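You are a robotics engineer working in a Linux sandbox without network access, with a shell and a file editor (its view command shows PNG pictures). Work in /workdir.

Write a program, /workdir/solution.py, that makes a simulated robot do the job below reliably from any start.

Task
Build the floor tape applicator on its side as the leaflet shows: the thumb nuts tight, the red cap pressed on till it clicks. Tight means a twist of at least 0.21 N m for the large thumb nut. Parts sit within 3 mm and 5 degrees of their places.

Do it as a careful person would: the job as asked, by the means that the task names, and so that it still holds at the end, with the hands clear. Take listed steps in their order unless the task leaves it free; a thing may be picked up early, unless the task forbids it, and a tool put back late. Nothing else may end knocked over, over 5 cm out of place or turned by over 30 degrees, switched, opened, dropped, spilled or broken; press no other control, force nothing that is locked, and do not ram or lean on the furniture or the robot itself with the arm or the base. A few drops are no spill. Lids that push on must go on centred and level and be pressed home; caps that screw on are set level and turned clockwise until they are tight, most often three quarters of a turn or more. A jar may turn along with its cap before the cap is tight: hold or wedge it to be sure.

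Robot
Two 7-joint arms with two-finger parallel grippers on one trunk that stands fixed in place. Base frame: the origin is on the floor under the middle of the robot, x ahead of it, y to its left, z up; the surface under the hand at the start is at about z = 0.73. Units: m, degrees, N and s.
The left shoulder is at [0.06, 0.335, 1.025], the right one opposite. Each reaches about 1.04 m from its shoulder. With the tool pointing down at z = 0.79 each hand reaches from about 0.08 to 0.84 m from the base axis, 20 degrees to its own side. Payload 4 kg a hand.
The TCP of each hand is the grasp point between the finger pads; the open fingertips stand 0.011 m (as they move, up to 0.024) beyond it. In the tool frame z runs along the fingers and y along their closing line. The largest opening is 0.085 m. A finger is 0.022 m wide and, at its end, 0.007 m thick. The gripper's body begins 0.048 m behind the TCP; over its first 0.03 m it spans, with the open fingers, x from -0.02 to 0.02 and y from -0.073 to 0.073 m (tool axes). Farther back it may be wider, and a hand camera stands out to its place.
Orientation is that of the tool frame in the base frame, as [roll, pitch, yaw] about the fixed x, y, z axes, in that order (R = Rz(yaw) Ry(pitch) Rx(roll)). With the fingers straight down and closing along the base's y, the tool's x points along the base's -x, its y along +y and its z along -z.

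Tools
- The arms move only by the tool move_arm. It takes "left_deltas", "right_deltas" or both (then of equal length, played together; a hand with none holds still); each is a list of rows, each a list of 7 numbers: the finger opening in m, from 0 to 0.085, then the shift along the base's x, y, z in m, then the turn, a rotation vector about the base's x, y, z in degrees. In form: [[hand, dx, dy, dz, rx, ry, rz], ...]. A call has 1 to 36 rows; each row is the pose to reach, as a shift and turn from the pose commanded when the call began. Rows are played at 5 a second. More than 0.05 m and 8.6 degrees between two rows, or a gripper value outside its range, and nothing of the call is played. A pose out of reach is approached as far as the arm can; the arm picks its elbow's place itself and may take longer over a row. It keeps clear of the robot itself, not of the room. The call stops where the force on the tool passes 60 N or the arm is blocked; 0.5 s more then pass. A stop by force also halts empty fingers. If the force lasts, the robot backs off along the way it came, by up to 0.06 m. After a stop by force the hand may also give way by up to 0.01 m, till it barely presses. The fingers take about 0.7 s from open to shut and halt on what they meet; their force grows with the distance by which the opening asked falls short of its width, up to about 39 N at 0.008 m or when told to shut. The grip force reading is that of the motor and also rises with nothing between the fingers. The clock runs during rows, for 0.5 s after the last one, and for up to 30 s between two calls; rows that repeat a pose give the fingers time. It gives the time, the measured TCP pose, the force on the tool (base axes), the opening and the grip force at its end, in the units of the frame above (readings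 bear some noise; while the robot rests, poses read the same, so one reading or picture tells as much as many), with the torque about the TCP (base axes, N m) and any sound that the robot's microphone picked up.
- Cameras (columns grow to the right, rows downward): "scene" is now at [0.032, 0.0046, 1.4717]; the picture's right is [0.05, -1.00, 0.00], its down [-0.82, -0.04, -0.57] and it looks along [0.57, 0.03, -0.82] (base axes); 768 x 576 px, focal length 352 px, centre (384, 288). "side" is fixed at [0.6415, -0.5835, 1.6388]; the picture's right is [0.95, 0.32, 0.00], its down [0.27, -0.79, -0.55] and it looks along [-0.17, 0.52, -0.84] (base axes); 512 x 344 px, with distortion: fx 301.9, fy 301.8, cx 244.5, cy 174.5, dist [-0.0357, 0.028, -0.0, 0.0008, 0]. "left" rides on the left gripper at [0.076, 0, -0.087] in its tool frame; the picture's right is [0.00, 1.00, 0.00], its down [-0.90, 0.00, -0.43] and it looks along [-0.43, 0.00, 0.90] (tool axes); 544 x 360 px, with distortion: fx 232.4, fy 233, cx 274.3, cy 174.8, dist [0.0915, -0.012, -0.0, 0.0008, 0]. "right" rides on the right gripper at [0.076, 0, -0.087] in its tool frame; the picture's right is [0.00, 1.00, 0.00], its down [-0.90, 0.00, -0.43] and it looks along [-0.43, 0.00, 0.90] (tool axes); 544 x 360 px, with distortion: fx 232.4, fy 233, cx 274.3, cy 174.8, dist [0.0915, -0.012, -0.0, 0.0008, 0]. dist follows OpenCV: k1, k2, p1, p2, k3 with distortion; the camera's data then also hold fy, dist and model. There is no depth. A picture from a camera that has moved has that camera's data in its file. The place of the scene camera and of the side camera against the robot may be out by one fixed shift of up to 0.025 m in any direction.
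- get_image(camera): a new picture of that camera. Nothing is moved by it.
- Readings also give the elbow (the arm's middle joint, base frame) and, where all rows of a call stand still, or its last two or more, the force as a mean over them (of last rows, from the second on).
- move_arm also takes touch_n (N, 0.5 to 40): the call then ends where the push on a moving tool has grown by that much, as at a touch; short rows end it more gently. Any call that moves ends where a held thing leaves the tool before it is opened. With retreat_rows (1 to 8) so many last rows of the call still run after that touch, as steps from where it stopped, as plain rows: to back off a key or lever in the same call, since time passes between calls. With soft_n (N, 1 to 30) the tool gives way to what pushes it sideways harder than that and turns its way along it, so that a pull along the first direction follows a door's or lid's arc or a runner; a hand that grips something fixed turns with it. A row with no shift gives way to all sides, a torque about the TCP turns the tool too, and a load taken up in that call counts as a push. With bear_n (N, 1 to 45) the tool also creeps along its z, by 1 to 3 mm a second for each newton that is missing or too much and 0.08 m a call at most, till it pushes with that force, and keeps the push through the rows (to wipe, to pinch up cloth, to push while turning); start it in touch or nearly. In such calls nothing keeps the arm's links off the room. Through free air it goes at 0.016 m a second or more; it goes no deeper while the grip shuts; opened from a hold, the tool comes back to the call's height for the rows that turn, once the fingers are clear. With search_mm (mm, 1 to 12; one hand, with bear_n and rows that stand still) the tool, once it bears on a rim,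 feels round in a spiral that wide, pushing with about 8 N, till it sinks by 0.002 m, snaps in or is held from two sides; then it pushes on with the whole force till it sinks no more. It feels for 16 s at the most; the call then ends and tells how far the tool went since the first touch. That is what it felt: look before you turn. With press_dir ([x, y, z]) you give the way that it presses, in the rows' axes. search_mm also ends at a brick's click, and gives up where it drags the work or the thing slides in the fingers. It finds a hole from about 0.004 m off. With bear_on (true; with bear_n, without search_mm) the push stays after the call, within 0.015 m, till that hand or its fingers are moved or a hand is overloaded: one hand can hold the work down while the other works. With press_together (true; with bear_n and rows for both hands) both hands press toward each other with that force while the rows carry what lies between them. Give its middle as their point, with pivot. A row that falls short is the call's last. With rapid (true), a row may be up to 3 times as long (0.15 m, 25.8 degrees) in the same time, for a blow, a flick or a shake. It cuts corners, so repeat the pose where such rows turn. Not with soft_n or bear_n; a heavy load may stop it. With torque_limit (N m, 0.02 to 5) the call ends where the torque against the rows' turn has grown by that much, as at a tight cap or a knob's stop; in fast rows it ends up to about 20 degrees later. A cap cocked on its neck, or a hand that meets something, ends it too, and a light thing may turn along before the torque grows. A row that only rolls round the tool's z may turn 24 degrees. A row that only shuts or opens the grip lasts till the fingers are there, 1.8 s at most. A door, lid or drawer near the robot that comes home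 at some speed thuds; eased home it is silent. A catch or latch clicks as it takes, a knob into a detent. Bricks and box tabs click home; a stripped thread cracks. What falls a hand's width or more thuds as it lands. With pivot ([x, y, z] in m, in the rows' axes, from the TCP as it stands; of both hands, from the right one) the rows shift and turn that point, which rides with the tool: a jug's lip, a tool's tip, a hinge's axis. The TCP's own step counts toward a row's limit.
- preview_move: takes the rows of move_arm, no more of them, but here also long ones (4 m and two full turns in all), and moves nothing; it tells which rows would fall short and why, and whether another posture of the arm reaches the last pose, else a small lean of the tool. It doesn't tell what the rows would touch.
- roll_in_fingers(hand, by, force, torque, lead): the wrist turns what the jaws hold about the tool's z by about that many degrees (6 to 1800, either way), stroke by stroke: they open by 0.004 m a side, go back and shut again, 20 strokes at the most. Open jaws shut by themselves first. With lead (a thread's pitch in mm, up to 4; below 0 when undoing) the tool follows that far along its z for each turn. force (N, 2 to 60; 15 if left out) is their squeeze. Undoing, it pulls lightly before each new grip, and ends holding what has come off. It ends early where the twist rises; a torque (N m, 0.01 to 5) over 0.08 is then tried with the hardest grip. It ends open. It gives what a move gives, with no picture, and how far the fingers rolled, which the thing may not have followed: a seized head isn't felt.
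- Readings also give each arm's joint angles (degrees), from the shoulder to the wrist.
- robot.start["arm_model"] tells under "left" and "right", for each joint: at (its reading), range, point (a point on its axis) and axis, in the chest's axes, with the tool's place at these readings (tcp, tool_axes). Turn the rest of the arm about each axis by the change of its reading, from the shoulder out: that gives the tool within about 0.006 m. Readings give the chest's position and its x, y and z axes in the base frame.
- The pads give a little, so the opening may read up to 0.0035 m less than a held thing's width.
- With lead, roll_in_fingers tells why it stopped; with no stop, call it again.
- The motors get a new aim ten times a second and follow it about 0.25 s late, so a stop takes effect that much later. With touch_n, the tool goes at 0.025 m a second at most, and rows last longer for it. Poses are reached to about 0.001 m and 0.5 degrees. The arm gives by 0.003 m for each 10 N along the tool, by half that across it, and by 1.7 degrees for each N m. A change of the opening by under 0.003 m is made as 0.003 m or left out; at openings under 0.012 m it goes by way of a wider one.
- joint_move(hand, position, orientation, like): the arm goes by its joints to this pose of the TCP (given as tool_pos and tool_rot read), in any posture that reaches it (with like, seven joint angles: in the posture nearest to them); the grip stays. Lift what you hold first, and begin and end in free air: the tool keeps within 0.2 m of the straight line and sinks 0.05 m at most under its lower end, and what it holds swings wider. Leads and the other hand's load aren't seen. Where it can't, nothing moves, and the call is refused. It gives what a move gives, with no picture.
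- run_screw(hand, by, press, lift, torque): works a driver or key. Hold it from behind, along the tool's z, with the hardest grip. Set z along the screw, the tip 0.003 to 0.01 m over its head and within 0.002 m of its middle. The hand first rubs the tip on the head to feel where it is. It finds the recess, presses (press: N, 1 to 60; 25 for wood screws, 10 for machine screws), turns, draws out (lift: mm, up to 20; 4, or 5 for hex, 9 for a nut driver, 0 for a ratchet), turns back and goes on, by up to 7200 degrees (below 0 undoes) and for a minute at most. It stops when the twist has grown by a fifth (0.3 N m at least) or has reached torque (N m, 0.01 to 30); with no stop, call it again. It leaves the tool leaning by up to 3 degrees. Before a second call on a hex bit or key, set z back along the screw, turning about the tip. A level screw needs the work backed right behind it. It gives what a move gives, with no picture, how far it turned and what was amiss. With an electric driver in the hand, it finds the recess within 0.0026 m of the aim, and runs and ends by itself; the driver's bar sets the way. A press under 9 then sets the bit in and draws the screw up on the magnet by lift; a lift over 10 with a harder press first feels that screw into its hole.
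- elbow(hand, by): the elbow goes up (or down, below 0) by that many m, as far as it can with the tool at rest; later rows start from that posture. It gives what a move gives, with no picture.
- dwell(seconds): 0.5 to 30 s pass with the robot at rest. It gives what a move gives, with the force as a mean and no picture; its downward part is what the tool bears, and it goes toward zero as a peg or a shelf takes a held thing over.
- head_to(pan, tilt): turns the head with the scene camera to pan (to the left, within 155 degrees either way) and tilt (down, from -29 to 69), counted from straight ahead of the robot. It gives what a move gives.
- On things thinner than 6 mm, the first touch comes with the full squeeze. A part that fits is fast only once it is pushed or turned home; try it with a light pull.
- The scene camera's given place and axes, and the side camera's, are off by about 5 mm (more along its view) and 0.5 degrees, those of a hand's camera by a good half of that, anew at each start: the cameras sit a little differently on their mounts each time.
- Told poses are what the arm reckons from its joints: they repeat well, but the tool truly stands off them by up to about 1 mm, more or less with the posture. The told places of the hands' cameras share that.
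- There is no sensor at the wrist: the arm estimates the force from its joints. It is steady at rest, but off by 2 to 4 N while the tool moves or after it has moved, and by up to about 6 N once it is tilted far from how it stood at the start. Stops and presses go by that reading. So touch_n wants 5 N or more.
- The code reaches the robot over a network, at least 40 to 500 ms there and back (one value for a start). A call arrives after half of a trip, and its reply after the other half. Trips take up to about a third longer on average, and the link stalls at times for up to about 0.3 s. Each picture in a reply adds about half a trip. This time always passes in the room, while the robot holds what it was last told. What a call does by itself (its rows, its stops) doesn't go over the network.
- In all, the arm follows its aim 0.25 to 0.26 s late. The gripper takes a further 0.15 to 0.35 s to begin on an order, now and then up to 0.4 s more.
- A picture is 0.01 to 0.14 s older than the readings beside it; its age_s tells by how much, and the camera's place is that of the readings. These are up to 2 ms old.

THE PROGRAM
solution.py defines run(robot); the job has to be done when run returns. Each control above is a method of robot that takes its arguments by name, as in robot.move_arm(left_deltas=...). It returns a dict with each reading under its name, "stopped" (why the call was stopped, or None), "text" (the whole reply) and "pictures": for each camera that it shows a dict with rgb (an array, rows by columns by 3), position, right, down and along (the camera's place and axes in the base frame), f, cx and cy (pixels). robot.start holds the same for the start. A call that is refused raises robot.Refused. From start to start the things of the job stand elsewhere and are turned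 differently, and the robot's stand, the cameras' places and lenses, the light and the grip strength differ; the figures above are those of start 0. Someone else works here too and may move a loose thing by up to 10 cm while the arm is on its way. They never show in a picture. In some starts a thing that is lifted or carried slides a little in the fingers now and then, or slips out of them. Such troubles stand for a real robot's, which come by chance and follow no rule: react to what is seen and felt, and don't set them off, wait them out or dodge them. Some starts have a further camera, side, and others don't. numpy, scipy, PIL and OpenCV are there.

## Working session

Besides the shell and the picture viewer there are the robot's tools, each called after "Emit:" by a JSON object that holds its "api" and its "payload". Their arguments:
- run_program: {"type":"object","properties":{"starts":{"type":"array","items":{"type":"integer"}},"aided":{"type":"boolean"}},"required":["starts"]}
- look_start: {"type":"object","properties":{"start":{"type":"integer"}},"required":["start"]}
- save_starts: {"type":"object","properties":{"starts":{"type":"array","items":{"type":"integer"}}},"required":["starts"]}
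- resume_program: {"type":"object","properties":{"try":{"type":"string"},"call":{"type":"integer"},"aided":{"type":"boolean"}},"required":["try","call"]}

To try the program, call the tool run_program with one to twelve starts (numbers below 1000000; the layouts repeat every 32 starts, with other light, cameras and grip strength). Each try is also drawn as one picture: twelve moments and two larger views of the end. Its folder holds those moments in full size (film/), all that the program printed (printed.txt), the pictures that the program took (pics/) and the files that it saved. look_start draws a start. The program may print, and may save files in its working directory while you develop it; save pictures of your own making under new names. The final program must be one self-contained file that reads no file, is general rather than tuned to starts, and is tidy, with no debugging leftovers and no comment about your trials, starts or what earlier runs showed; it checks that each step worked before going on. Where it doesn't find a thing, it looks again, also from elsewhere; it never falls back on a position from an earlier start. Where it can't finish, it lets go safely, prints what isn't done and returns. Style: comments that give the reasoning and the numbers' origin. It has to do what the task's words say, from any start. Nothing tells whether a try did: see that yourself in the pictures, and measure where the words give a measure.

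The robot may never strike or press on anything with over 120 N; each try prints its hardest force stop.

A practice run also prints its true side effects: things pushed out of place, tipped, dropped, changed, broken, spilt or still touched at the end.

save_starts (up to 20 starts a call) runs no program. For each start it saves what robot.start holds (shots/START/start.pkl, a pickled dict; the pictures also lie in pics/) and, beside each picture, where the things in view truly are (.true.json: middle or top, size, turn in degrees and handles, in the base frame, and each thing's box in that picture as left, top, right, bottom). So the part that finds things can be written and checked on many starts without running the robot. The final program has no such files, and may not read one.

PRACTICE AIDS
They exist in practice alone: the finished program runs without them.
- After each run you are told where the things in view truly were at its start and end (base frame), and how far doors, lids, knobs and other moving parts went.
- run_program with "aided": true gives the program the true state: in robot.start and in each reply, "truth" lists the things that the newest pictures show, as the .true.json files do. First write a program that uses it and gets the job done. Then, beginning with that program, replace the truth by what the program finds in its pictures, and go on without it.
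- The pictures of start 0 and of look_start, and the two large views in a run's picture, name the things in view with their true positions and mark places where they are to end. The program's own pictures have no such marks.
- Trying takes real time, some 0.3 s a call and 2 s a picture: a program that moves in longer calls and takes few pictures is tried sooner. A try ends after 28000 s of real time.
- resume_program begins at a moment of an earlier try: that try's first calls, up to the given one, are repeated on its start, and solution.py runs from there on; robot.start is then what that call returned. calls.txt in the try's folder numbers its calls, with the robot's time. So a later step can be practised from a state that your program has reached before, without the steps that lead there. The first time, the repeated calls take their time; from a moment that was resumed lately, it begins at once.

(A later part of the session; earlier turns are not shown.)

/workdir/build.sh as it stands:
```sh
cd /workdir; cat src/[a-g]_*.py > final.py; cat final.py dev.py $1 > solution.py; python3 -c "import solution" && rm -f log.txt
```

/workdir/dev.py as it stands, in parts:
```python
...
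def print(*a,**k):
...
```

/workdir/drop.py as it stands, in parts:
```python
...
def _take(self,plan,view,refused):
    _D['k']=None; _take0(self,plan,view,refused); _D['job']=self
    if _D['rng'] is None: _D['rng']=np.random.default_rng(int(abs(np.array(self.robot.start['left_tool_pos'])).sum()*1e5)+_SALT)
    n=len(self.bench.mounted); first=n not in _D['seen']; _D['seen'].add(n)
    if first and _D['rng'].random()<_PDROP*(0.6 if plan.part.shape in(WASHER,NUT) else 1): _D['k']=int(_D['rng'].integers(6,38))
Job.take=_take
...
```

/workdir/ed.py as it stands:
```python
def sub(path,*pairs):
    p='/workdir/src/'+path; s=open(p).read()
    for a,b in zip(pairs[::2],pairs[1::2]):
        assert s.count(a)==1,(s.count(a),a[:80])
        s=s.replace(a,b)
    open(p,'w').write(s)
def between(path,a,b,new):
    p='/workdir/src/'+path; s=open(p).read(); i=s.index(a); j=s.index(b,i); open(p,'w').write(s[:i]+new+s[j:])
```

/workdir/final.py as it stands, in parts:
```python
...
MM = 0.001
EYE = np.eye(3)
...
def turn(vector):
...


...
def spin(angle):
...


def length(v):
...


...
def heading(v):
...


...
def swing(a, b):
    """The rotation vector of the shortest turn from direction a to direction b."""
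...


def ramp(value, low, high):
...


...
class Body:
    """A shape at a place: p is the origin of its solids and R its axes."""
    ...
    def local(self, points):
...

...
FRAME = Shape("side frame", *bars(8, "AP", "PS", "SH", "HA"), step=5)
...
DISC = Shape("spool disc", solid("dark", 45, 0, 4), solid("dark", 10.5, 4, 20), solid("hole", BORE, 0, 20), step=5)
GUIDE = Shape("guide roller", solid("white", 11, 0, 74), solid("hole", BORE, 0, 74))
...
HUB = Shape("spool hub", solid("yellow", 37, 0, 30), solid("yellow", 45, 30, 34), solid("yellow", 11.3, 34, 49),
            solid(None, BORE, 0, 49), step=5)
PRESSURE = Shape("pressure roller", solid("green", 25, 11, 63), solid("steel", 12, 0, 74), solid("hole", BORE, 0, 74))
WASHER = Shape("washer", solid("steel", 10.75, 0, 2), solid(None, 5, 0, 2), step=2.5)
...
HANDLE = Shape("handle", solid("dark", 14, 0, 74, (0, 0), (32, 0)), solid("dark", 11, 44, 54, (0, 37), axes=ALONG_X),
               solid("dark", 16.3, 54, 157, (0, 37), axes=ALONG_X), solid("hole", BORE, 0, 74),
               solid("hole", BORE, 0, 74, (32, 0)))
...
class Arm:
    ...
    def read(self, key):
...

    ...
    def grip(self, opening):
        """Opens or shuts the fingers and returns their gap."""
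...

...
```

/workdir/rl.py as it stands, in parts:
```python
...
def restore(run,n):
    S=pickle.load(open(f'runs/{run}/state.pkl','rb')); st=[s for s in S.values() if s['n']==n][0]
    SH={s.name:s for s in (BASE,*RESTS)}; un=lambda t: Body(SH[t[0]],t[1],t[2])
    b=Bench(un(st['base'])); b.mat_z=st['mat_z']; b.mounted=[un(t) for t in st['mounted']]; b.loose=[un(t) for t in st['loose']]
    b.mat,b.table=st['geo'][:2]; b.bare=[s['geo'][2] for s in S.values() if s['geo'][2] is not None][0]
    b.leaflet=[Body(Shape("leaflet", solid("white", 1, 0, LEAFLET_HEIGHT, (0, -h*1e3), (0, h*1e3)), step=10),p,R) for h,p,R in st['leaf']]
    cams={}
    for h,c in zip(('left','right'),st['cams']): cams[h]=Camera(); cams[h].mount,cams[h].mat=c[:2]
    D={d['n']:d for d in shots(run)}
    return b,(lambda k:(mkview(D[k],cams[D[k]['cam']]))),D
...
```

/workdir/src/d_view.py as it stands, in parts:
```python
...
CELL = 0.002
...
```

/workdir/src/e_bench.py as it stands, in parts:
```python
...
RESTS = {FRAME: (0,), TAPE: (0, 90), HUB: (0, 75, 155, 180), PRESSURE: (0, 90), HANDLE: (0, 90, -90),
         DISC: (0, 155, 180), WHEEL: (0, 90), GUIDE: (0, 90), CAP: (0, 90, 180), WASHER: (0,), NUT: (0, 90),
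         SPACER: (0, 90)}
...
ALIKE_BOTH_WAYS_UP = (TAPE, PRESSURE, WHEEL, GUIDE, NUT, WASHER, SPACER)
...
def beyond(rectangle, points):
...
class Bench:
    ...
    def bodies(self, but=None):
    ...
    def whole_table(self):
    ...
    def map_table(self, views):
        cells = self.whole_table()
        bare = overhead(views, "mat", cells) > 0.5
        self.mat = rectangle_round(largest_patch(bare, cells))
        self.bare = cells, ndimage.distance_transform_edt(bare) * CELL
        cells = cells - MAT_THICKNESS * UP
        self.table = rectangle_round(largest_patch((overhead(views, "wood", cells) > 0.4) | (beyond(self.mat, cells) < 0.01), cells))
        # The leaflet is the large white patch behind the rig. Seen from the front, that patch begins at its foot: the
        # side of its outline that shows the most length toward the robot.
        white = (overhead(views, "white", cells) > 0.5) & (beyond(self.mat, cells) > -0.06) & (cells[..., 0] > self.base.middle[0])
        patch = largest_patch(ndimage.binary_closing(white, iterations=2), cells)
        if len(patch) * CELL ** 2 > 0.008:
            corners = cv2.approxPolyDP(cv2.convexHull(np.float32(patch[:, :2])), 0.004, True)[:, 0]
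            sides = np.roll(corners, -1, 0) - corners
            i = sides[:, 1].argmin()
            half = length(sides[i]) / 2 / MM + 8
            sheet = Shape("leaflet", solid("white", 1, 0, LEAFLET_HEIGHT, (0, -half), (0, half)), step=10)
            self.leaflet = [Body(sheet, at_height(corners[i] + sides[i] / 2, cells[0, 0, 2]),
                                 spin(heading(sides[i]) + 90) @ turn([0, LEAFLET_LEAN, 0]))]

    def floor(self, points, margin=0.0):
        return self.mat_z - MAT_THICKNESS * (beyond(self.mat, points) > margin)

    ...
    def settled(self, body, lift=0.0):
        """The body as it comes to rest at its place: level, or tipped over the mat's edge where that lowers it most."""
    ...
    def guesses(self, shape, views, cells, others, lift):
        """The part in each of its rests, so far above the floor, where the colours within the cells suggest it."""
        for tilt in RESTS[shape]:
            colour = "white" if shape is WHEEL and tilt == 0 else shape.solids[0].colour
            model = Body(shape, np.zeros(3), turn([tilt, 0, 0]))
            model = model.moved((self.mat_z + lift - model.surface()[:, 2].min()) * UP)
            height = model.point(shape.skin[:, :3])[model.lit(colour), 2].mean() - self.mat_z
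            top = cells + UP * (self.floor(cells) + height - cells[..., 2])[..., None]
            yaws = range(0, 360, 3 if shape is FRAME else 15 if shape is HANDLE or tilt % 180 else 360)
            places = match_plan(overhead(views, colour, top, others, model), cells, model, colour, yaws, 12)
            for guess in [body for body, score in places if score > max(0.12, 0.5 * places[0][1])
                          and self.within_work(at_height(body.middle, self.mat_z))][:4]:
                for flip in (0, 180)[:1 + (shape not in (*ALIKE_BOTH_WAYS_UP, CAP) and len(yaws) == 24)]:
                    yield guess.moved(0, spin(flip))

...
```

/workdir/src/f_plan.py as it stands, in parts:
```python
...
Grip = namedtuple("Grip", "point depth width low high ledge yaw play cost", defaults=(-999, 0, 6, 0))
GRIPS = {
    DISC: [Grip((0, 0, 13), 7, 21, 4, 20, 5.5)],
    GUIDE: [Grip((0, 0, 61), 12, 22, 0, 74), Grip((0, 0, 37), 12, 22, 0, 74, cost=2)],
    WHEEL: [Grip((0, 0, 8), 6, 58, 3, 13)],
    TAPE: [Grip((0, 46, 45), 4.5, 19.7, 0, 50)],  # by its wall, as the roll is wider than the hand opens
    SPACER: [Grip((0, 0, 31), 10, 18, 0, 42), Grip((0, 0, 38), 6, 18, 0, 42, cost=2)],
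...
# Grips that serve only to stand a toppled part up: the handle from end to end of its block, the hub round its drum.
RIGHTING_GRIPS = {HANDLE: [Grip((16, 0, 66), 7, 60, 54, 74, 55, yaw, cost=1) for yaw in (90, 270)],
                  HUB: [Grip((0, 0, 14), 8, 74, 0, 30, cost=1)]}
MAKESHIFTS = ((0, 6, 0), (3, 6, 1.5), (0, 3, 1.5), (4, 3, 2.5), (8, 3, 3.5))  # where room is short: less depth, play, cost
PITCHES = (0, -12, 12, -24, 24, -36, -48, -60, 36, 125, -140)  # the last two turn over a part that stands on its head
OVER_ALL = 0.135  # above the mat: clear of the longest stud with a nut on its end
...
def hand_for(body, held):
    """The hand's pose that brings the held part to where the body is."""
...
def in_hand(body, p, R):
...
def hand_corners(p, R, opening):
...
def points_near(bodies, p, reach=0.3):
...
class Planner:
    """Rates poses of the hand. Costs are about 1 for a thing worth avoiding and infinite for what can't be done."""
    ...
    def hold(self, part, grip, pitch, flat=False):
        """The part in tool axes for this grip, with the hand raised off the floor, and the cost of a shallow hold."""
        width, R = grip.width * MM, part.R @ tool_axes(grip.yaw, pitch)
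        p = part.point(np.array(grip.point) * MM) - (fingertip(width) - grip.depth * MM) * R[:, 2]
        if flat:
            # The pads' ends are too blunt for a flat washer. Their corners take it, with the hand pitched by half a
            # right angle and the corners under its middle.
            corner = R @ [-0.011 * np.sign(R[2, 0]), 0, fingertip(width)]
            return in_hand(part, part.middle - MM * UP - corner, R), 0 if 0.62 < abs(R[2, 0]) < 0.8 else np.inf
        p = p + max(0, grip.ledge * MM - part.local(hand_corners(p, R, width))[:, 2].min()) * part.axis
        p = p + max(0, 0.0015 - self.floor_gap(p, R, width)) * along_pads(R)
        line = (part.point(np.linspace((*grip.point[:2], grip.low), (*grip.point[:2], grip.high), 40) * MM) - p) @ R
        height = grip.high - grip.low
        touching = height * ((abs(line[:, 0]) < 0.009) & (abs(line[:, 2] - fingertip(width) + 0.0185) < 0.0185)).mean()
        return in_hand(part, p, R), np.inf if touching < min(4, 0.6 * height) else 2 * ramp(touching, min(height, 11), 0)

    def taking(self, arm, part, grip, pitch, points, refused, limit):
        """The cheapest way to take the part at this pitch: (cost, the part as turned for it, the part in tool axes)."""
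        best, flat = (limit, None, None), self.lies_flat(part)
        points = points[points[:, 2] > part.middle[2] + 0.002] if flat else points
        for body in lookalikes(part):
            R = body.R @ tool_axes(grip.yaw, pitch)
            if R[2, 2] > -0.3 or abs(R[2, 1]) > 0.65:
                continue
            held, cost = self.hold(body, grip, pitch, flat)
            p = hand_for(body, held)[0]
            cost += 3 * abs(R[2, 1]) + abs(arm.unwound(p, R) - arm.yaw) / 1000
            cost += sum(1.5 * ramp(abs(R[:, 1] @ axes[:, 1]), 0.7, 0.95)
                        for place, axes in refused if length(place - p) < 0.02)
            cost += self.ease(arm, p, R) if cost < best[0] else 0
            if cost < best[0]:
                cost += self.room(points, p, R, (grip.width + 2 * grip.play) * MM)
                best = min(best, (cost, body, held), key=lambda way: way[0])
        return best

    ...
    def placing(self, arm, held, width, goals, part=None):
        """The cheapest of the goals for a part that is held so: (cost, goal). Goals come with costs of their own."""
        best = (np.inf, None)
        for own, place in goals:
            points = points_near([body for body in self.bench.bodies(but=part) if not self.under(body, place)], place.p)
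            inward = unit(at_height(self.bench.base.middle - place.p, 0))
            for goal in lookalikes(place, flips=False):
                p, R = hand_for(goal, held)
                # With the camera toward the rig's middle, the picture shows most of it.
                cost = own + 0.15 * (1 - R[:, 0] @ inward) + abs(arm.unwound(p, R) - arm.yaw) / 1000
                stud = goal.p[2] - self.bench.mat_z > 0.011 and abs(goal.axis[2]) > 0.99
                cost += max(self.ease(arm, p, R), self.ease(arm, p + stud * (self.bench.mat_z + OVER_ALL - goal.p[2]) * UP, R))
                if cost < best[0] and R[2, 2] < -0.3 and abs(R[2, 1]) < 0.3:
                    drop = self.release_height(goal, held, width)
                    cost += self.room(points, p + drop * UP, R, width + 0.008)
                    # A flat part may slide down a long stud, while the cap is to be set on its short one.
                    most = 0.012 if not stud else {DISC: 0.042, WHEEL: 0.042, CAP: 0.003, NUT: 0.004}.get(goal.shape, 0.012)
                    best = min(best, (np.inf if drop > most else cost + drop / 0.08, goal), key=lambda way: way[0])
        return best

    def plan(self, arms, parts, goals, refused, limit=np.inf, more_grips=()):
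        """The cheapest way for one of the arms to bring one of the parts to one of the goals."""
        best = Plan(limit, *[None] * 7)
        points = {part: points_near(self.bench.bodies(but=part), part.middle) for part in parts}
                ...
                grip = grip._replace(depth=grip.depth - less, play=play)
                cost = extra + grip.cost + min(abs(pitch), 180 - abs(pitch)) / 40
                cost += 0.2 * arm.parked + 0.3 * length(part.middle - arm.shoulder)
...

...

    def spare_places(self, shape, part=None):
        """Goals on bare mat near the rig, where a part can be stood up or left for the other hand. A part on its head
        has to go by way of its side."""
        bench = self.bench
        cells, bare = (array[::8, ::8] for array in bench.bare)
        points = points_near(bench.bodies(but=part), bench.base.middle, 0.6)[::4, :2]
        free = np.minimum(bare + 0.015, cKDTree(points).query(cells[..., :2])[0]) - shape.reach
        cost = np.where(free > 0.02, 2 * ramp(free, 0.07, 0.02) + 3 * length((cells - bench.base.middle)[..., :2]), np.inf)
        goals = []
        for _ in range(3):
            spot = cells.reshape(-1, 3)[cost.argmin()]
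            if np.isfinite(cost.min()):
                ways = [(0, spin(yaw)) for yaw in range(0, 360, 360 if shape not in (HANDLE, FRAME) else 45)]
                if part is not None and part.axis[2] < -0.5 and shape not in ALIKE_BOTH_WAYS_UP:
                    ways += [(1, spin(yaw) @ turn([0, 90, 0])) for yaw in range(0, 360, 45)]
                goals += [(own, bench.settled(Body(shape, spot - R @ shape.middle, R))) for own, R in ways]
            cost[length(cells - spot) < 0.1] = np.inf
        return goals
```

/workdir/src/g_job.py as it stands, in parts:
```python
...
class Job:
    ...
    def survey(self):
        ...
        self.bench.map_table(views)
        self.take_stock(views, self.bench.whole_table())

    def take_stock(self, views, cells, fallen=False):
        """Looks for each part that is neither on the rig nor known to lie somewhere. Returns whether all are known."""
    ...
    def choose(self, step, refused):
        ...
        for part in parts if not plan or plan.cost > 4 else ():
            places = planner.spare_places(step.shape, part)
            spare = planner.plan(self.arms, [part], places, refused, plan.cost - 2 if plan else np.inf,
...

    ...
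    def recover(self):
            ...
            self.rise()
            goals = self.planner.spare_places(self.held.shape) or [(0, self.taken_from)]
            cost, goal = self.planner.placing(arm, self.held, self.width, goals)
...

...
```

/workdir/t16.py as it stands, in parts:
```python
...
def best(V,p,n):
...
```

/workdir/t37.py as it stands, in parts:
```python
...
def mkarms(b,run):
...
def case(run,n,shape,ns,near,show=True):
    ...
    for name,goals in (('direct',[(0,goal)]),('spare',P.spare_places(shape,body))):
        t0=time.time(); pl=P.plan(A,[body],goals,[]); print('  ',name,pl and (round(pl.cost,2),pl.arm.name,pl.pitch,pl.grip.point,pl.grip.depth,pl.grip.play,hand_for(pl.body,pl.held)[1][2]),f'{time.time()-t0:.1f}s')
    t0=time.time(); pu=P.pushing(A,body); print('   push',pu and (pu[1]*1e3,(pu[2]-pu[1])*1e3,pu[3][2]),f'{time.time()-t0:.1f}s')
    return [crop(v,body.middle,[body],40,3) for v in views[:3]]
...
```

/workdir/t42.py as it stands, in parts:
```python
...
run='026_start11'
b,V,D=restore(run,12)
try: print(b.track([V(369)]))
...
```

```bash
cd /workdir && cat > x.py <<'E'
from ed import *
s=open('src/f_plan.py').read(); i=s.index('    def spare_places(')
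open('src/f_plan.py','w').write(s[:i]+'''    def spare_places(self, shape, part=None):
        """Goals on bare mat near the rig, where a part can be stood up or left for the other hand. A part on its head
        has to go by way of its side."""
        bench, (cells, bare) = self.bench, self.bench.bare

        def index(points):
            steps = np.round((points - cells[0, 0])[..., :2] / CELL).astype(int)
            return tuple(np.moveaxis(np.clip(steps, 0, np.array(bare.shape) - 1), -1, 0))

        empty = np.ones(bare.shape, bool)
        empty[index(points_near(bench.bodies(but=part), bench.base.middle, 0.7))] = False
        # The bare patches look 10 mm smaller than they are, as things hide the ground round them.
        free = np.minimum(ndimage.distance_transform_edt(bare) * CELL + 0.01, ndimage.distance_transform_edt(empty) * CELL)
        ways = [(0, spin(yaw)) for yaw in range(0, 360, 360 if shape not in (HANDLE, FRAME) else 45)]
        if part is not None and part.axis[2] < -0.5 and shape not in ALIKE_BOTH_WAYS_UP:
            ways += [(1, spin(yaw) @ turn([0, 90, 0])) for yaw in range(0, 360, 45)]
        spots, goals = cells[::8, ::8].reshape(-1, 3), []
        for own, R in ways:
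            skin = (shape.skin[::1 + len(shape.skin) // 150, :3] - shape.middle) @ R.T
            room = free[index(spots[:, None] + skin)].min(1)
            cost = np.where(room > 0.014, 2 * ramp(room, 0.07, 0.014) + 3 * length((spots - bench.base.middle)[:, :2]), np.inf)
            for _ in range(3):
                if np.isfinite(cost.min()):
                    spot = spots[cost.argmin()]
                    goals.append((own + ramp(room[cost.argmin()], 0.04, 0.014),
                                  bench.settled(Body(shape, spot - R @ shape.middle, R))))
                    cost[length(spots - spot) < 0.1] = np.inf
        return goals
''')
sub('f_plan.py','''                p, R = hand_for(goal, held)
                # With the camera''','''                p, R = hand_for(goal, held)
                if R[2, 2] > -0.3 or abs(R[2, 1]) > 0.3:
                    continue
                # With the camera''',
'''                if cost < best[0] and R[2, 2] < -0.3 and abs(R[2, 1]) < 0.3:''','''                if cost < best[0]:''')
sub('e_bench.py','''        self.bare = cells, ndimage.distance_transform_edt(bare) * CELL
''','''        self.bare = cells, bare
''',
'''    def floor(self, points, margin=0.0):''','''    def add_bare_places(self):
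        """Counts the mat under the loose parts as bare, unless they are laid out on pegs or supports, which stay."""
        cells, bare = self.bare
        for body in self.loose:
            if body.shape not in (FRAME, HANDLE, GUIDE, PRESSURE, WASHER):
                bare |= (length((cells - body.middle)[..., :2]) < body.shape.reach + 0.01) & (beyond(self.mat, cells) < 0)

    def floor(self, points, margin=0.0):''')
sub('g_job.py','''        self.take_stock(views, self.bench.whole_table())
''','''        self.take_stock(views, self.bench.whole_table())
        self.bench.add_bare_places()
''')
E
python3 x.py && ./build.sh && python3 - <<'E'
s=open('/workdir/rl.py').read()
s=s.replace("    b.leaflet=","    if b.bare[1].dtype!=bool:\n        b.bare=(b.bare[0],b.bare[1]>0); L=b.loose; b.loose=[un(t) for t in list(S.values())[0]['loose']]; b.add_bare_places(); b.loose=L\n    b.leaflet=")
open('/workdir/rl.py','w').write(s)
s=open('/workdir/t42.py').read()
s=s[:s.index("b,V,D=restore(run,12)")]+"""R=Rotation.from_matrix(np.array([[.89,0,-.456],[.456,0,.89],[0,-1,0]])).as_matrix()
for yaw in range(0,360,60):
    b,V,D=restore(run,7); Q=spin(yaw)@R
    body=b.settled(Body(HANDLE,np.array([.642,.19,.7545])-Q@HANDLE.middle,Q)); b.loose=[x for x in b.loose if x.shape is not HANDLE]+[body]
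    P=Planner(b); A=mkarms(b,run); G=P.spare_places(HANDLE,body)
    t0=time.time(); pl=P.plan(A,[body],G,[],more_grips=RIGHTING_GRIPS[HANDLE]); print(yaw,len(G),pl and (round(pl.cost,2),pl.arm.name,pl.pitch,pl.grip.yaw,pl.grip.depth,pl.goal.middle*1e3,heading(pl.goal.R[:,0])),f'{time.time()-t0:.1f}s')
"""+s[s.index("for tilt in"):]
open('/workdir/t42.py','w').write(s)
E
OMP_NUM_THREADS=1 python3 t42.py
```

```text
0 24 (np.float64(3.34), 'left', -60, 270, 7, array([ 539.55, -332.24,  777.8 ]), np.float64(180.0)) 0.1s
60 24 (np.float64(7.62), 'right', -48, 270, 3, array([683.55,  83.76, 777.8 ]), np.float64(-90.00000000000001)) 0.2s
120 24 None 0.2s
180 24 None 0.1s
240 24 None 0.1s
300 24 (np.float64(3.28), 'left', -60, 270, 7, array([ 539.55, -332.24,  777.8 ]), np.float64(180.0)) 0.1s
75 0 (np.float64(0.91), 'right', -12, 22.6, array([0., 0., 1.])) 0.1s
75 90 (np.float64(2.79), 'right', -60, 22.6, array([0., 0., 1.])) 0.2s
75 180 (np.float64(2.59), 'right', -60, 22.6, array([0., 0., 1.])) 0.5s
75 270 (np.float64(4.23), 'right', -60, 22.6, array([0., 0., 1.])) 0.4s
155 0 (np.float64(4.17), 'right', -140, 74, array([0.  , 0.97, 0.26])) 1.2s
155 90 (np.float64(4.08), 'right', -140, 74, array([0.  , 0.97, 0.26])) 1.2s
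155 180 (np.float64(3.99), 'right', -140, 74, array([0.  , 0.97, 0.26])) 1.3s
155 270 (np.float64(4.52), 'right', 125, 22.6, array([-0.  , -0.97,  0.26])) 1.6s
180 0 (np.float64(3.35), 'right', -140, 22.6, array([0.  , 0.97, 0.26])) 1.7s
180 90 (np.float64(3.35), 'right', -140, 22.6, array([0.  , 0.97, 0.26])) 1.8s
180 180 (np.float64(3.35), 'right', -140, 22.6, array([0.  , 0.97, 0.26])) 1.8s
180 270 (np.float64(3.35), 'right', -140, 22.6, array([0.  , 0.97, 0.26])) 1.8s
```

```bash
cd /workdir && cat > x.py <<'E'
from ed import *
sub('f_plan.py',
'''Grip((16, 0, 66), 7, 60, 54, 74, 55, yaw, cost=1)''','''Grip((16, 0, 68.5), 7, 60, 54, 74, yaw=yaw, cost=1)''',
'''PITCHES = (0, -12, 12, -24, 24, -36, -48, -60, 36, 125, -140)  # the last two turn over a part that stands on its head''',
'''# The hand's pitch against the part. A right angle moves a part as it lies, and more turns one over that is on its head.
PITCHES = (0, -12, 12, -24, 24, -36, -48, -60, 36, -90, 90, 125, -140)''',
'''min(abs(pitch), 180 - abs(pitch)) / 40''','''min(abs(pitch), 180 - abs(pitch)) % 90 / 40''',
'''        return in_hand(part, p, R), np.inf if touching < min(4, 0.6 * height) else 2 * ramp(touching, min(height, 11), 0)''',
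'''        if touching < min(4, 0.6 * height) or under_ledge() > MM:
            return in_hand(part, p, R), np.inf
        return in_hand(part, p, R), 2 * ramp(touching, min(height, 11), 0)''',
'''        p = p + max(0, grip.ledge * MM - part.local(hand_corners(p, R, width))[:, 2].min()) * part.axis
''','''
        def under_ledge():
            return max(0, grip.ledge * MM - part.local(hand_corners(p, R, width))[:, 2].min())

        p = p + under_ledge() * part.axis
''',
'''        """Goals on bare mat near the rig, where a part can be stood up or left for the other hand. A part on its head
        has to go by way of its side."""''','''        """Goals on bare mat near the rig, where a part can be stood up or left for the other hand.

        One that is on its head, or lies awkwardly, can be put there on its side first, with its top toward the robot.
        """''',
'''        if part is not None and part.axis[2] < -0.5 and shape not in ALIKE_BOTH_WAYS_UP:
            ways += [(1, spin(yaw) @ turn([0, 90, 0])) for yaw in range(0, 360, 45)]
''','''        if part is not None and 90 in RESTS[shape] + (90,) * (shape is HUB) and abs(part.axis[2]) < 0.7 or (
                part is not None and part.axis[2] < 0 and shape not in ALIKE_BOTH_WAYS_UP):
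            lying = turn(swing(part.axis, EYE[0])) @ part.R if shape is not HANDLE else spin(-heading(part.axis)) @ part.R
            ways += [(2.5, spin(yaw) @ lying) for yaw in range(90, 271, 45)]
''')
sub('f_plan.py','''        if part is not None and 90 in RESTS[shape] + (90,) * (shape is HUB) and abs(part.axis[2]) < 0.7 or (
                part is not None and part.axis[2] < 0 and shape not in ALIKE_BOTH_WAYS_UP):
            lying = turn(swing(part.axis, EYE[0])) @ part.R if shape is not HANDLE else spin(-heading(part.axis)) @ part.R
            ways += [(2.5, spin(yaw) @ lying) for yaw in range(90, 271, 45)]
''','''        if part is not None and part.axis[2] < 0.7 and shape not in (DISC, FRAME, WASHER):
            lying = turn([0, 90, 0]) @ spin(90 * np.sign(part.R[2, 1]))
            ways += [(2.5, spin(yaw) @ lying) for yaw in range(90, 271, 45)]
''')
E
python3 x.py && ./build.sh && sed -i 's/pl.goal.middle\*1e3,heading(pl.goal.R\[:,0\]))/pl.goal.middle*1e3,pl.goal.axis,pl.goal.R[2,1],body.R[2,1])/' t42.py && OMP_NUM_THREADS=1 python3 t42.py; sed -i 's/pl=P.plan(A,\[body\],goals,\[\])/pl=P.plan(A,[body],goals,[],more_grips=RIGHTING_GRIPS.get(shape,())*(name=="spare"))/; s/t0=time.time(); pu=P.pushing/t0=time.time(); pu=0 and P.pushing/' t37.py; OMP_NUM_THREADS=1 python3 t37.py
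```

```text
0 39 (np.float64(3.34), 'left', -60, 270, 7, array([ 539.55, -332.24,  777.8 ]), array([0., 0., 1.]), np.float64(0.0), np.float64(-1.0)) 0.4s
60 39 (np.float64(6.4), 'right', -48, 270, 4, array([683.55,  83.76, 777.8 ]), array([0., 0., 1.]), np.float64(0.0), np.float64(-1.0)) 0.3s
120 39 (np.float64(4.26), 'left', 90, 90, 7, array([587.55, 147.76, 757.04]), array([ 0.,  1., -0.]), np.float64(-1.0), np.float64(-1.0)) 0.4s
180 39 (np.float64(3.95), 'left', -90, 270, 7, array([619.55, 163.76, 757.04]), array([-0., -1., -0.]), np.float64(-1.0), np.float64(-1.0)) 0.5s
240 39 (np.float64(4.01), 'left', -90, 270, 7, array([619.55, 163.76, 757.04]), array([-0., -1., -0.]), np.float64(-1.0), np.float64(-0.9999999999999999)) 0.2s
300 39 (np.float64(3.28), 'left', -60, 270, 7, array([ 539.55, -332.24,  777.8 ]), array([0., 0., 1.]), np.float64(0.0), np.float64(-1.0)) 0.5s
75 0 (np.float64(0.91), 'right', -12, 22.6, array([0., 0., 1.])) 0.1s
75 90 (np.float64(2.79), 'right', -60, 22.6, array([0., 0., 1.])) 0.3s
75 180 (np.float64(2.59), 'right', -60, 22.6, array([0., 0., 1.])) 0.6s
75 270 (np.float64(4.23), 'right', -60, 22.6, array([0., 0., 1.])) 0.5s
155 0 (np.float64(4.7), 'right', -90, 74, array([0.  , 0.97, 0.26])) 1.8s
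155 90 (np.float64(5.58), 'right', -140, 74, array([0.  , 0.97, 0.26])) 1.5s
155 180 (np.float64(5.49), 'right', -140, 74, array([0.  , 0.97, 0.26])) 2.0s
155 270 (np.float64(6.06), 'right', 125, 74, array([-0.  , -0.97,  0.26])) 2.1s
180 0 (np.float64(5.49), 'right', -140, 74, array([0.  , 0.97, 0.26])) 1.8s
180 90 (np.float64(5.49), 'right', -140, 74, array([0.  , 0.97, 0.26])) 2.0s
180 180 (np.float64(5.49), 'right', -140, 74, array([0.  , 0.97, 0.26])) 2.0s
180 270 (np.float64(5.49), 'right', -140, 74, array([0.  , 0.97, 0.26])) 2.0s
025_start6 spacer 1.03 [557.8   27.11 755.48] tilt 101 truth ([0.557, 0.029, 0.756], 69) 2.8s
   direct None 5.4s
   spare None 5.3s
   push 0 0.0s
025_start14 wheel 1.5 [473.62  62.22 760.09] tilt 1 truth ([0.474, 0.062, 0.76], 0) 3.2s
   direct (np.float64(1.91), 'left', 0, (0, 0, 8), 6, 6, array([ 0.02, -0.02, -1.  ])) 1.9s
   spare (np.float64(1.44), 'right', 0, (0, 0, 8), 6, 6, array([ 0.02, -0.02, -1.  ])) 1.0s
   push 0 0.0s
025_start8 spacer 1.19 [528.14   8.97 790.18] tilt 18 truth ([0.534, 0.011, 0.789], 0) 3.0s
   direct (np.float64(3.3), 'left', -24, (0, 0, 31), 10, 6, array([ 0.46,  0.3 , -0.84])) 2.6s
   spare (np.float64(3.27), 'left', -24, (0, 0, 31), 10, 6, array([ 0.46,  0.3 , -0.84])) 2.5s
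   push 0 0.0s
025_start0 red cap 1.53 [ 550.88 -208.86  750.78] tilt 180 truth None 2.3s
   direct None 0.9s
   spare (np.float64(4.31), 'right', -140, (0, 0, 8), 6, 6, array([-0.64,  0.  , -0.77])) 1.9s
   push 0 0.0s
```

```bash
cd /workdir && cat > x.py <<'E'
from ed import *
sub('f_plan.py',
'''            cost += 3 * abs(R[2, 1]) + abs(''','''            cost += 3 * abs(R[2, 1]) + 3 * ramp(R[2, 2], -0.65, -0.3) + abs(''',
'''    def spare_places(self, shape, part=None):''','''    def retaking(self, arms, lying, part):
        """The cost of taking the part up again to stand it, once it is laid down so."""
        points = points_near(self.bench.bodies(but=part), lying.middle)
        return min(self.taking(arm, lying, grip, pitch, points, [], np.inf)[0] for arm, pitch, grip in
                   product(arms, (-48, -60), GRIPS[part.shape][:1] + RIGHTING_GRIPS.get(part.shape, [])))

    def spare_places(self, arms, shape, part=None):''',
'''                    goals.append((own + ramp(room[cost.argmin()], 0.04, 0.014),
                                  bench.settled(Body(shape, spot - R @ shape.middle, R))))
''','''                    goal = bench.settled(Body(shape, spot - R @ shape.middle, R))
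                    later = 2 + self.retaking(arms, goal, part) if R[2, 2] < 0.5 else 0
                    goals.append((later + ramp(room[cost.argmin()], 0.04, 0.014), goal))
''',
'''ways = [(0, spin(yaw)) for yaw''','''ways = [spin(yaw) for yaw''',
'''[(2.5, spin(yaw) @ lying) for''','''[spin(yaw) @ lying for''',
'''        for own, R in ways:''','''        for R in ways:''',
'''                    cost[length(spots - spot) < 0.1] = np.inf
        return goals''','''                    cost[length(spots - spot) < 0.1] = np.inf
        return [(own, goal) for own, goal in goals if np.isfinite(own)]''')
sub('g_job.py','planner.spare_places(step.shape, part)','planner.spare_places(self.arms, step.shape, part)',
'self.planner.spare_places(self.held.shape)','self.planner.spare_places(self.arms, self.held.shape)')
E
python3 x.py && sed -i 's/P.spare_places(/P.spare_places(A,/' t42.py t37.py && sed -i 's/(0.6 if plan.part.shape in(WASHER,NUT) else 1)/(0.6 if plan.part.shape in(WASHER,NUT) else 1.6 if plan.part.shape is HANDLE else 1)/' drop.py && ./build.sh drop.py && OMP_NUM_THREADS=1 python3 t42.py | cut -c1-140
```

```text
0 31 (np.float64(3.34), 'left', -60, 270, 7, array([ 539.55, -332.24,  777.8 ]), array([0., 0., 1.]), np.float64(0.0), np.float64(-1.0)) 0.3
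60 31 (np.float64(6.4), 'right', -48, 270, 4, array([683.55,  83.76, 777.8 ]), array([0., 0., 1.]), np.float64(0.0), np.float64(-1.0)) 0.2s
120 31 (np.float64(3.94), 'left', 90, 90, 7, array([587.55, 147.76, 757.04]), array([ 0.,  1., -0.]), np.float64(-1.0), np.float64(-1.0)) 0.
180 31 (np.float64(4.29), 'left', -90, 270, 7, array([587.55, 147.76, 757.04]), array([ 0.,  1., -0.]), np.float64(-1.0), np.float64(-1.0)) 
240 31 (np.float64(4.35), 'left', -90, 270, 7, array([587.55, 147.76, 757.04]), array([ 0.,  1., -0.]), np.float64(-1.0), np.float64(-0.9999
300 31 (np.float64(3.28), 'left', -60, 270, 7, array([ 539.55, -332.24,  777.8 ]), array([0., 0., 1.]), np.float64(0.0), np.float64(-1.0)) 0
75 0 (np.float64(1.55), 'right', -24, 22.6, array([0., 0., 1.])) 0.2s
75 90 (np.float64(2.79), 'right', -60, 22.6, array([0., 0., 1.])) 0.3s
75 180 (np.float64(2.59), 'right', -60, 22.6, array([0., 0., 1.])) 0.6s
75 270 (np.float64(4.23), 'right', -60, 22.6, array([0., 0., 1.])) 0.5s
155 0 (np.float64(5.17), 'right', -140, 74, array([0.  , 0.97, 0.26])) 2.6s
155 90 (np.float64(5.08), 'right', -140, 74, array([0.  , 0.97, 0.26])) 2.1s
155 180 (np.float64(4.99), 'right', -140, 74, array([0.  , 0.97, 0.26])) 2.4s
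155 270 (np.float64(5.69), 'right', -140, 74, array([0.  , 0.97, 0.26])) 2.5s
180 0 (np.float64(4.99), 'right', -140, 74, array([0.  , 0.97, 0.26])) 2.4s
180 90 (np.float64(4.99), 'right', -140, 74, array([0.  , 0.97, 0.26])) 2.4s
180 180 (np.float64(4.99), 'right', -140, 74, array([0.  , 0.97, 0.26])) 2.5s
180 270 (np.float64(4.99), 'right', -140, 74, array([0.  , 0.97, 0.26])) 2.6s
```

Emit:
{"api": "run_program", "payload": {"starts": [5,7,9,10,12,15], "aided": true}}

```text
start 5: the program ran to its end; ended at 1445 s after 819 calls; force stops 0; side effects: none; picture: runs/027_start5/film.png
truly, at the start (base frame, m): applicator wheel middle [0.703, 0.37, 0.748], turned -90.0 degrees; applicator wheel middle [0.774, 0.284, 0.743], turned -126.0 degrees; axle spacer middle [0.706, 0.193, 0.761], turned -78.0 degrees; pressure roller middle [0.459, -0.196, 0.777], turned -169.0 degrees; guide roller middle [0.522, -0.175, 0.777], turned -13.0 degrees; spool disc middle [0.628, -0.28, 0.75], turned -90.0 degrees; blue court tape roll middle [0.448, -0.429, 0.765], turned 57.0 degrees; spool hub middle [0.623, -0.429, 0.765], turned 127.0 degrees; applicator handle middle [0.623, 0.314, 0.777], turned -90.0 degrees; side frame middle [0.496, 0.295, 0.752], turned -90.0 degrees; steel washer middle [0.718, -0.045, 0.749], turned -90.0 degrees; steel washer middle [0.718, -0.155, 0.749], turned -90.0 degrees; large thumb nut middle [0.778, -0.336, 0.737], turned 47.0 degrees; large thumb nut middle [0.392, -0.289, 0.747], turned 169.0 degrees; large thumb nut middle [0.718, -0.289, 0.747], turned 80.0 degrees; spool cap middle [0.712, -0.396, 0.749], turned 12.0 degrees
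truly, at the end (base frame, m): applicator wheel middle [0.493, 0.054, 0.76], turned -91.0 degrees; applicator wheel middle [0.492, 0.053, 0.818], turned -145.0 degrees; axle spacer middle [0.492, 0.054, 0.789], turned -68.0 degrees; pressure roller middle [0.485, -0.126, 0.789], turned 175.0 degrees; guide roller middle [0.488, -0.051, 0.789], turned -14.0 degrees; spool disc middle [0.585, -0.043, 0.762], turned 54.0 degrees; blue court tape roll middle [0.586, -0.043, 0.781], turned 142.0 degrees; spool hub middle [0.585, -0.042, 0.801], turned 149.0 degrees; applicator handle middle [0.643, 0.111, 0.789], turned 44.0 degrees; side frame middle [0.539, -0.032, 0.83], turned -91.0 degrees; steel washer middle [0.492, 0.054, 0.835], turned 149.0 degrees; large thumb nut middle [0.592, 0.062, 0.843], turned -27.0 degrees; large thumb nut middle [0.485, -0.126, 0.844], turned 165.0 degrees; large thumb nut middle [0.492, 0.054, 0.844], turned -42.0 degrees; spool cap middle [0.585, -0.043, 0.843], turned 128.0 degrees
tape roll on S: dev drop
tape roll on S: the tape roll isn't on its stud
wheel on A: dev drop
handle on H: dev drop
handle on H: the base frame can't be made out
red cap on S: dev drop
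red cap on S: the red cap isn't on its stud
The applicator is built.

start 7: the program ran to its end; ended at 1257 s after 527 calls; force stops 0; side effects: none; picture: runs/027_start7/film.png
truly, at the start (base frame, m): applicator wheel middle [0.762, 0.416, 0.745], turned -127.0 degrees; applicator wheel middle [0.769, 0.301, 0.744], turned -175.0 degrees; axle spacer middle [0.684, 0.214, 0.761], turned -48.0 degrees; pressure roller middle [0.523, -0.185, 0.777], turned -90.0 degrees; guide roller middle [0.459, -0.178, 0.777], turned -23.0 degrees; spool disc middle [0.628, -0.23, 0.75], turned -90.0 degrees; blue court tape roll middle [0.476, -0.405, 0.765], turned -37.0 degrees; spool hub middle [0.628, -0.355, 0.765], turned -90.0 degrees; applicator handle middle [0.623, 0.364, 0.777], turned -90.0 degrees; side frame middle [0.496, 0.345, 0.752], turned -90.0 degrees; steel washer middle [0.718, 0.005, 0.749], turned -90.0 degrees; steel washer middle [0.718, -0.05, 0.749], turned -90.0 degrees; steel washer middle [0.718, -0.105, 0.749], turned -90.0 degrees; large thumb nut middle [0.659, -0.062, 0.747], turned 106.0 degrees; large thumb nut middle [0.718, -0.238, 0.747], turned -90.0 degrees; large thumb nut middle [0.718, -0.301, 0.747], turned -90.0 degrees
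truly, at the end (base frame, m): applicator wheel middle [0.5, 0.102, 0.76], turned 150.0 degrees; applicator wheel middle [0.5, 0.101, 0.818], turned 100.0 degrees; axle spacer middle [0.501, 0.101, 0.789], turned -39.0 degrees; pressure roller middle [0.523, -0.185, 0.777], turned -90.0 degrees; guide roller middle [0.489, -0.003, 0.789], turned -33.0 degrees; spool disc middle [0.586, -0.001, 0.762], turned 13.0 degrees; blue court tape roll middle [0.587, -0.002, 0.781], turned -88.0 degrees; spool hub middle [0.587, -0.001, 0.801], turned -65.0 degrees; applicator handle middle [0.625, 0.177, 0.76], turned 39.0 degrees; side frame middle [0.496, 0.345, 0.752], turned -90.0 degrees; steel washer middle [0.718, 0.005, 0.749], turned -90.0 degrees; steel washer middle [0.718, -0.05, 0.749], turned -90.0 degrees; steel washer middle [0.718, -0.105, 0.749], turned -90.0 degrees; large thumb nut middle [0.659, -0.062, 0.747], turned 106.0 degrees; large thumb nut middle [0.718, -0.238, 0.747], turned -90.0 degrees; large thumb nut middle [0.718, -0.301, 0.747], turned -90.0 degrees
wheel on A: dev drop
wheel on A: the wheel isn't on its stud
handle on H: dev drop
handle on H: the handle isn't on its stud
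handle on H: there was no room to grip the handle
handle on H: there was no room to grip the handle
handle on H: there was no room to grip the handle
handle on H: there was no room to grip the handle
handle on H: there was no room to grip the handle
handle on H: there was no room to grip the handle
handle on H: there was no room to grip the handle
handle on H: there was no room to grip the handle
handle on H: there was no room to grip the handle
handle on H: the base frame can't be made out
handle on H: there was no room to grip the handle
handle on H: the handle isn't on its stud
Stopped: the handle couldn't be put on H. Not done: handle on H, pressure roller on P, side frame on A, washer on A, washer on P, washer on H, red cap on S, thumb nut on A, thumb nut on P, thumb nut on H

start 9: the program ran to its end; ended at 1251 s after 718 calls; force stops 0; side effects: none; picture: runs/027_start9/film.png
truly, at the start (base frame, m): applicator wheel middle [0.603, 0.37, 0.748], turned -90.0 degrees; applicator wheel middle [0.642, 0.275, 0.748], turned -92.0 degrees; axle spacer middle [0.642, 0.162, 0.761], turned 21.0 degrees; pressure roller middle [0.434, -0.195, 0.777], turned -179.0 degrees; guide roller middle [0.363, -0.292, 0.777], turned 139.0 degrees; spool disc middle [0.528, -0.28, 0.75], turned -90.0 degrees; blue court tape roll middle [0.352, -0.467, 0.765], turned 116.0 degrees; spool hub middle [0.528, -0.405, 0.765], turned -90.0 degrees; applicator handle middle [0.523, 0.314, 0.777], turned -90.0 degrees; side frame middle [0.396, 0.295, 0.752], turned -90.0 degrees; steel washer middle [0.618, -0.045, 0.749], turned -90.0 degrees; steel washer middle [0.618, -0.1, 0.749], turned -90.0 degrees; steel washer middle [0.618, -0.155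, 0.749], turned -90.0 degrees; large thumb nut middle [0.571, -0.125, 0.747], turned 134.0 degrees; large thumb nut middle [0.618, -0.288, 0.747], turned -90.0 degrees; large thumb nut middle [0.604, -0.429, 0.747], turned 100.0 degrees
truly, at the end (base frame, m): applicator wheel middle [0.397, 0.056, 0.818], turned -94.0 degrees; applicator wheel middle [0.397, 0.057, 0.76], turned -72.0 degrees; axle spacer middle [0.397, 0.056, 0.789], turned 64.0 degrees; pressure roller middle [0.381, -0.123, 0.789], turned 161.0 degrees; guide roller middle [0.388, -0.048, 0.789], turned 120.0 degrees; spool disc middle [0.485, -0.045, 0.762], turned -64.0 degrees; blue court tape roll middle [0.486, -0.045, 0.781], turned 150.0 degrees; spool hub middle [0.485, -0.045, 0.801], turned -77.0 degrees; applicator handle middle [0.552, 0.105, 0.789], turned 40.0 degrees; side frame middle [0.44, -0.031, 0.83], turned -94.0 degrees; steel washer middle [0.397, 0.057, 0.835], turned -79.0 degrees; steel washer middle [0.498, 0.059, 0.835], turned 137.0 degrees; steel washer middle [0.382, -0.123, 0.835], turned -131.0 degrees; large thumb nut middle [0.381, -0.123, 0.844], turned -139.0 degrees; large thumb nut middle [0.498, 0.06, 0.843], turned -78.0 degrees; large thumb nut middle [0.397, 0.057, 0.844], turned -24.0 degrees
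handle on H: dev drop
thumb nut on H: the thumb nut isn't where it was
thumb nut on H: the base frame can't be made out
thumb nut on H: the base frame can't be made out
thumb nut on H: the base frame can't be made out
thumb nut on H: the base frame can't be made out
thumb nut on H: the base frame can't be made out
thumb nut on H: the base frame can't be made out
thumb nut on H: the base frame can't be made out
thumb nut on H: the base frame can't be made out
thumb nut on H: the base frame can't be made out
thumb nut on H: the base frame can't be made out
thumb nut on H: the base frame can't be made out
thumb nut on H: the base frame can't be made out
The applicator is built.

start 10: the program ran to its end; ended at 1879 s after 840 calls; force stops 0; side effects: none; picture: runs/027_start10/film.png
truly, at the start (base frame, m): applicator wheel middle [0.715, 0.325, 0.744], turned 128.0 degrees; applicator wheel middle [0.726, 0.208, 0.743], turned 77.0 degrees; axle spacer middle [0.651, 0.013, 0.761], turned -109.0 degrees; pressure roller middle [0.436, -0.285, 0.777], turned 7.0 degrees; guide roller middle [0.525, -0.23, 0.777], turned -80.0 degrees; spool disc middle [0.578, -0.33, 0.75], turned -90.0 degrees; blue court tape roll middle [0.414, -0.398, 0.765], turned -92.0 degrees; spool hub middle [0.556, -0.442, 0.765], turned 13.0 degrees; applicator handle middle [0.573, 0.263, 0.777], turned -90.0 degrees; side frame middle [0.446, 0.245, 0.752], turned -90.0 degrees; steel washer middle [0.668, -0.095, 0.749], turned -90.0 degrees; steel washer middle [0.668, -0.15, 0.749], turned -90.0 degrees; steel washer middle [0.668, -0.205, 0.749], turned -90.0 degrees; large thumb nut middle [0.675, -0.046, 0.747], turned 23.0 degrees; large thumb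 nut middle [0.668, -0.338, 0.747], turned -90.0 degrees; large thumb nut middle [0.709, -0.382, 0.743], turned 171.0 degrees
truly, at the end (base frame, m): applicator wheel middle [0.45, 0.009, 0.76], turned 35.0 degrees; applicator wheel middle [0.449, 0.009, 0.818], turned 15.0 degrees; axle spacer middle [0.449, 0.009, 0.789], turned -100.0 degrees; pressure roller middle [0.427, -0.17, 0.789], turned -13.0 degrees; guide roller middle [0.437, -0.096, 0.789], turned -110.0 degrees; spool disc middle [0.534, -0.095, 0.762], turned -65.0 degrees; blue court tape roll middle [0.533, -0.096, 0.781], turned -72.0 degrees; spool hub middle [0.534, -0.095, 0.801], turned 33.0 degrees; applicator handle middle [0.606, 0.053, 0.789], turned 38.0 degrees; side frame middle [0.489, -0.08, 0.83], turned -96.0 degrees; steel washer middle [0.55, 0.009, 0.835], turned 144.0 degrees; steel washer middle [0.428, -0.17, 0.835], turned -42.0 degrees; steel washer middle [0.45, 0.009, 0.835], turned 144.0 degrees; large thumb nut middle [0.427, -0.17, 0.844], turned 18.0 degrees; large thumb nut middle [0.449, 0.009, 0.844], turned 144.0 degrees; large thumb nut middle [0.55, 0.009, 0.843], turned 101.0 degrees
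guide roller on G: dev drop
wheel on A: dev drop
spool hub on S: dev drop
handle on H: dev drop
handle on H: the handle isn't where it was
red cap on S: dev drop
thumb nut on H: the base frame can't be made out
The applicator is built.

start 12: the program ran to its end; ended at 2033 s after 983 calls; force stops 0; side effects: none; picture: runs/027_start12/film.png
truly, at the start (base frame, m): applicator wheel middle [0.703, 0.42, 0.748], turned -90.0 degrees; applicator wheel middle [0.725, 0.325, 0.748], turned 153.0 degrees; axle spacer middle [0.725, 0.177, 0.761], turned -31.0 degrees; pressure roller middle [0.455, -0.224, 0.777], turned -49.0 degrees; guide roller middle [0.475, -0.291, 0.777], turned -144.0 degrees; spool disc middle [0.628, -0.23, 0.75], turned -90.0 degrees; blue court tape roll middle [0.486, -0.412, 0.765], turned -147.0 degrees; spool hub middle [0.628, -0.355, 0.765], turned -90.0 degrees; applicator handle middle [0.623, 0.364, 0.777], turned -90.0 degrees; side frame middle [0.496, 0.345, 0.752], turned -90.0 degrees; steel washer middle [0.718, 0.005, 0.749], turned -90.0 degrees; steel washer middle [0.718, -0.05, 0.749], turned -90.0 degrees; steel washer middle [0.718, -0.105, 0.749], turned -90.0 degrees; large thumb nut middle [0.78, -0.362, 0.737], turned -139.0 degrees; large thumb nut middle [0.724, -0.214, 0.747], turned 119.0 degrees; large thumb nut middle [0.718, -0.301, 0.747], turned -90.0 degrees
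truly, at the end (base frame, m): applicator wheel middle [0.484, 0.098, 0.818], turned -89.0 degrees; applicator wheel middle [0.484, 0.098, 0.76], turned 170.0 degrees; axle spacer middle [0.484, 0.098, 0.789], turned 39.0 degrees; pressure roller middle [0.48, -0.082, 0.789], turned -52.0 degrees; guide roller middle [0.482, -0.007, 0.789], turned 142.0 degrees; spool disc middle [0.579, 0.005, 0.762], turned -55.0 degrees; blue court tape roll middle [0.58, 0.004, 0.781], turned 161.0 degrees; spool hub middle [0.579, 0.005, 0.801], turned 133.0 degrees; applicator handle middle [0.634, 0.159, 0.789], turned 44.0 degrees; side frame middle [0.533, 0.014, 0.83], turned -89.0 degrees; steel washer middle [0.483, 0.098, 0.835], turned -89.0 degrees; steel washer middle [0.481, -0.082, 0.835], turned -22.0 degrees; steel washer middle [0.656, 0.038, 0.741], turned -38.0 degrees; large thumb nut middle [0.78, -0.362, 0.737], turned -139.0 degrees; large thumb nut middle [0.724, -0.214, 0.747], turned 119.0 degrees; large thumb nut middle [0.718, -0.301, 0.747], turned -90.0 degrees
spool hub on S: dev drop
handle on H: dev drop
handle on H: the handle doesn't go on its stud
handle on H: the handle isn't where it was
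handle on H: the base frame can't be made out
handle on H: the handle doesn't go on its stud
pressure roller on P: dev drop
washer on P: dev drop
washer on H: the base frame can't be made out
washer on H: the left arm was stopped: stopped in row 4 (left hand): the held thing left the tool; the commanded pose is now the measured one
washer on H: the washer isn't on its stud
washer on H: there was no room to grip the washer
washer on H: there was no room to grip the washer
washer on H: there was no room to grip the washer
washer on H: there was no room to grip the washer
washer on H: there was no room to grip the washer
washer on H: there was no room to grip the washer
washer on H: there was no room to grip the washer
washer on H: there was no room to grip the washer
washer on H: there was no room to grip the washer
washer on H: there was no room to grip the washer
washer on H: there was no room to grip the washer
Stopped: the washer couldn't be put on H. Not done: washer on H, red cap on S, thumb nut on A, thumb nut on P, thumb nut on H

start 15: the program ran to its end; ended at 2286 s after 981 calls; force stops 0; side effects: none; picture: runs/027_start15/film.png
truly, at the start (base frame, m): applicator wheel middle [0.637, 0.468, 0.748], turned 9.0 degrees; applicator wheel middle [0.653, 0.38, 0.748], turned -90.0 degrees; axle spacer middle [0.637, 0.126, 0.761], turned -130.0 degrees; pressure roller middle [0.478, -0.177, 0.777], turned 6.0 degrees; guide roller middle [0.421, -0.174, 0.777], turned -164.0 degrees; spool disc middle [0.578, -0.18, 0.75], turned -90.0 degrees; blue court tape roll middle [0.395, -0.302, 0.765], turned -105.0 degrees; spool hub middle [0.578, -0.305, 0.765], turned -90.0 degrees; applicator handle middle [0.573, 0.414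, 0.777], turned -90.0 degrees; side frame middle [0.446, 0.395, 0.752], turned -90.0 degrees; steel washer middle [0.668, 0.055, 0.749], turned -90.0 degrees; steel washer middle [0.668, 0.0, 0.749], turned -90.0 degrees; steel washer middle [0.668, -0.055, 0.749], turned -90.0 degrees; large thumb nut middle [0.61, -0.051, 0.747], turned 17.0 degrees; large thumb nut middle [0.668, -0.188, 0.747], turned -90.0 degrees; large thumb nut middle [0.676, -0.268, 0.747], turned -52.0 degrees
truly, at the end (base frame, m): applicator wheel middle [0.434, 0.153, 0.818], turned -6.0 degrees; applicator wheel middle [0.435, 0.154, 0.76], turned -90.0 degrees; axle spacer middle [0.434, 0.153, 0.789], turned -106.0 degrees; pressure roller middle [0.43, -0.027, 0.789], turned -4.0 degrees; guide roller middle [0.431, 0.049, 0.789], turned -164.0 degrees; spool disc middle [0.529, 0.058, 0.762], turned 13.0 degrees; blue court tape roll middle [0.529, 0.058, 0.781], turned -64.0 degrees; spool hub middle [0.529, 0.059, 0.801], turned 33.0 degrees; applicator handle middle [0.585, 0.213, 0.789], turned 44.0 degrees; side frame middle [0.482, 0.069, 0.83], turned -90.0 degrees; steel washer middle [0.434, 0.154, 0.835], turned -70.0 degrees; steel washer middle [0.534, 0.164, 0.835], turned -68.0 degrees; steel washer middle [0.43, -0.026, 0.835], turned -105.0 degrees; large thumb nut middle [0.429, -0.026, 0.844], turned -11.0 degrees; large thumb nut middle [0.434, 0.154, 0.844], turned 149.0 degrees; large thumb nut middle [0.458, 0.069, 0.754], turned -84.0 degrees
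tape roll on S: the right arm was stopped: stopped in row 4 (right hand): the held thing left the tool; the commanded pose is now the measured one
handle on H: dev drop
handle on H: a finger met something beside the handle
handle on H: a finger met something beside the handle
handle on H: the left arm was stopped: stopped in row 7 (left hand): the held thing left the tool; the commanded pose is now the measured one
thumb nut on A: dev drop
thumb nut on A: there was no room to grip the thumb nut
thumb nut on A: there was no room to grip the thumb nut
thumb nut on A: there was no room to grip the thumb nut
thumb nut on H: there was no room to grip the thumb nut
thumb nut on H: there was no room to grip the thumb nut
thumb nut on H: there was no room to grip the thumb nut
thumb nut on H: there was no room to grip the thumb nut
thumb nut on H: there was no room to grip the thumb nut
thumb nut on H: there was no room to grip the thumb nut
thumb nut on H: there was no room to grip the thumb nut
thumb nut on H: there was no room to grip the thumb nut
thumb nut on H: the thumb nut isn't where it was
thumb nut on H: there was no room to grip the thumb nut
thumb nut on H: there was no room to grip the thumb nut
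Stopped: no thumb nut is to be found. Not done: thumb nut on H
```

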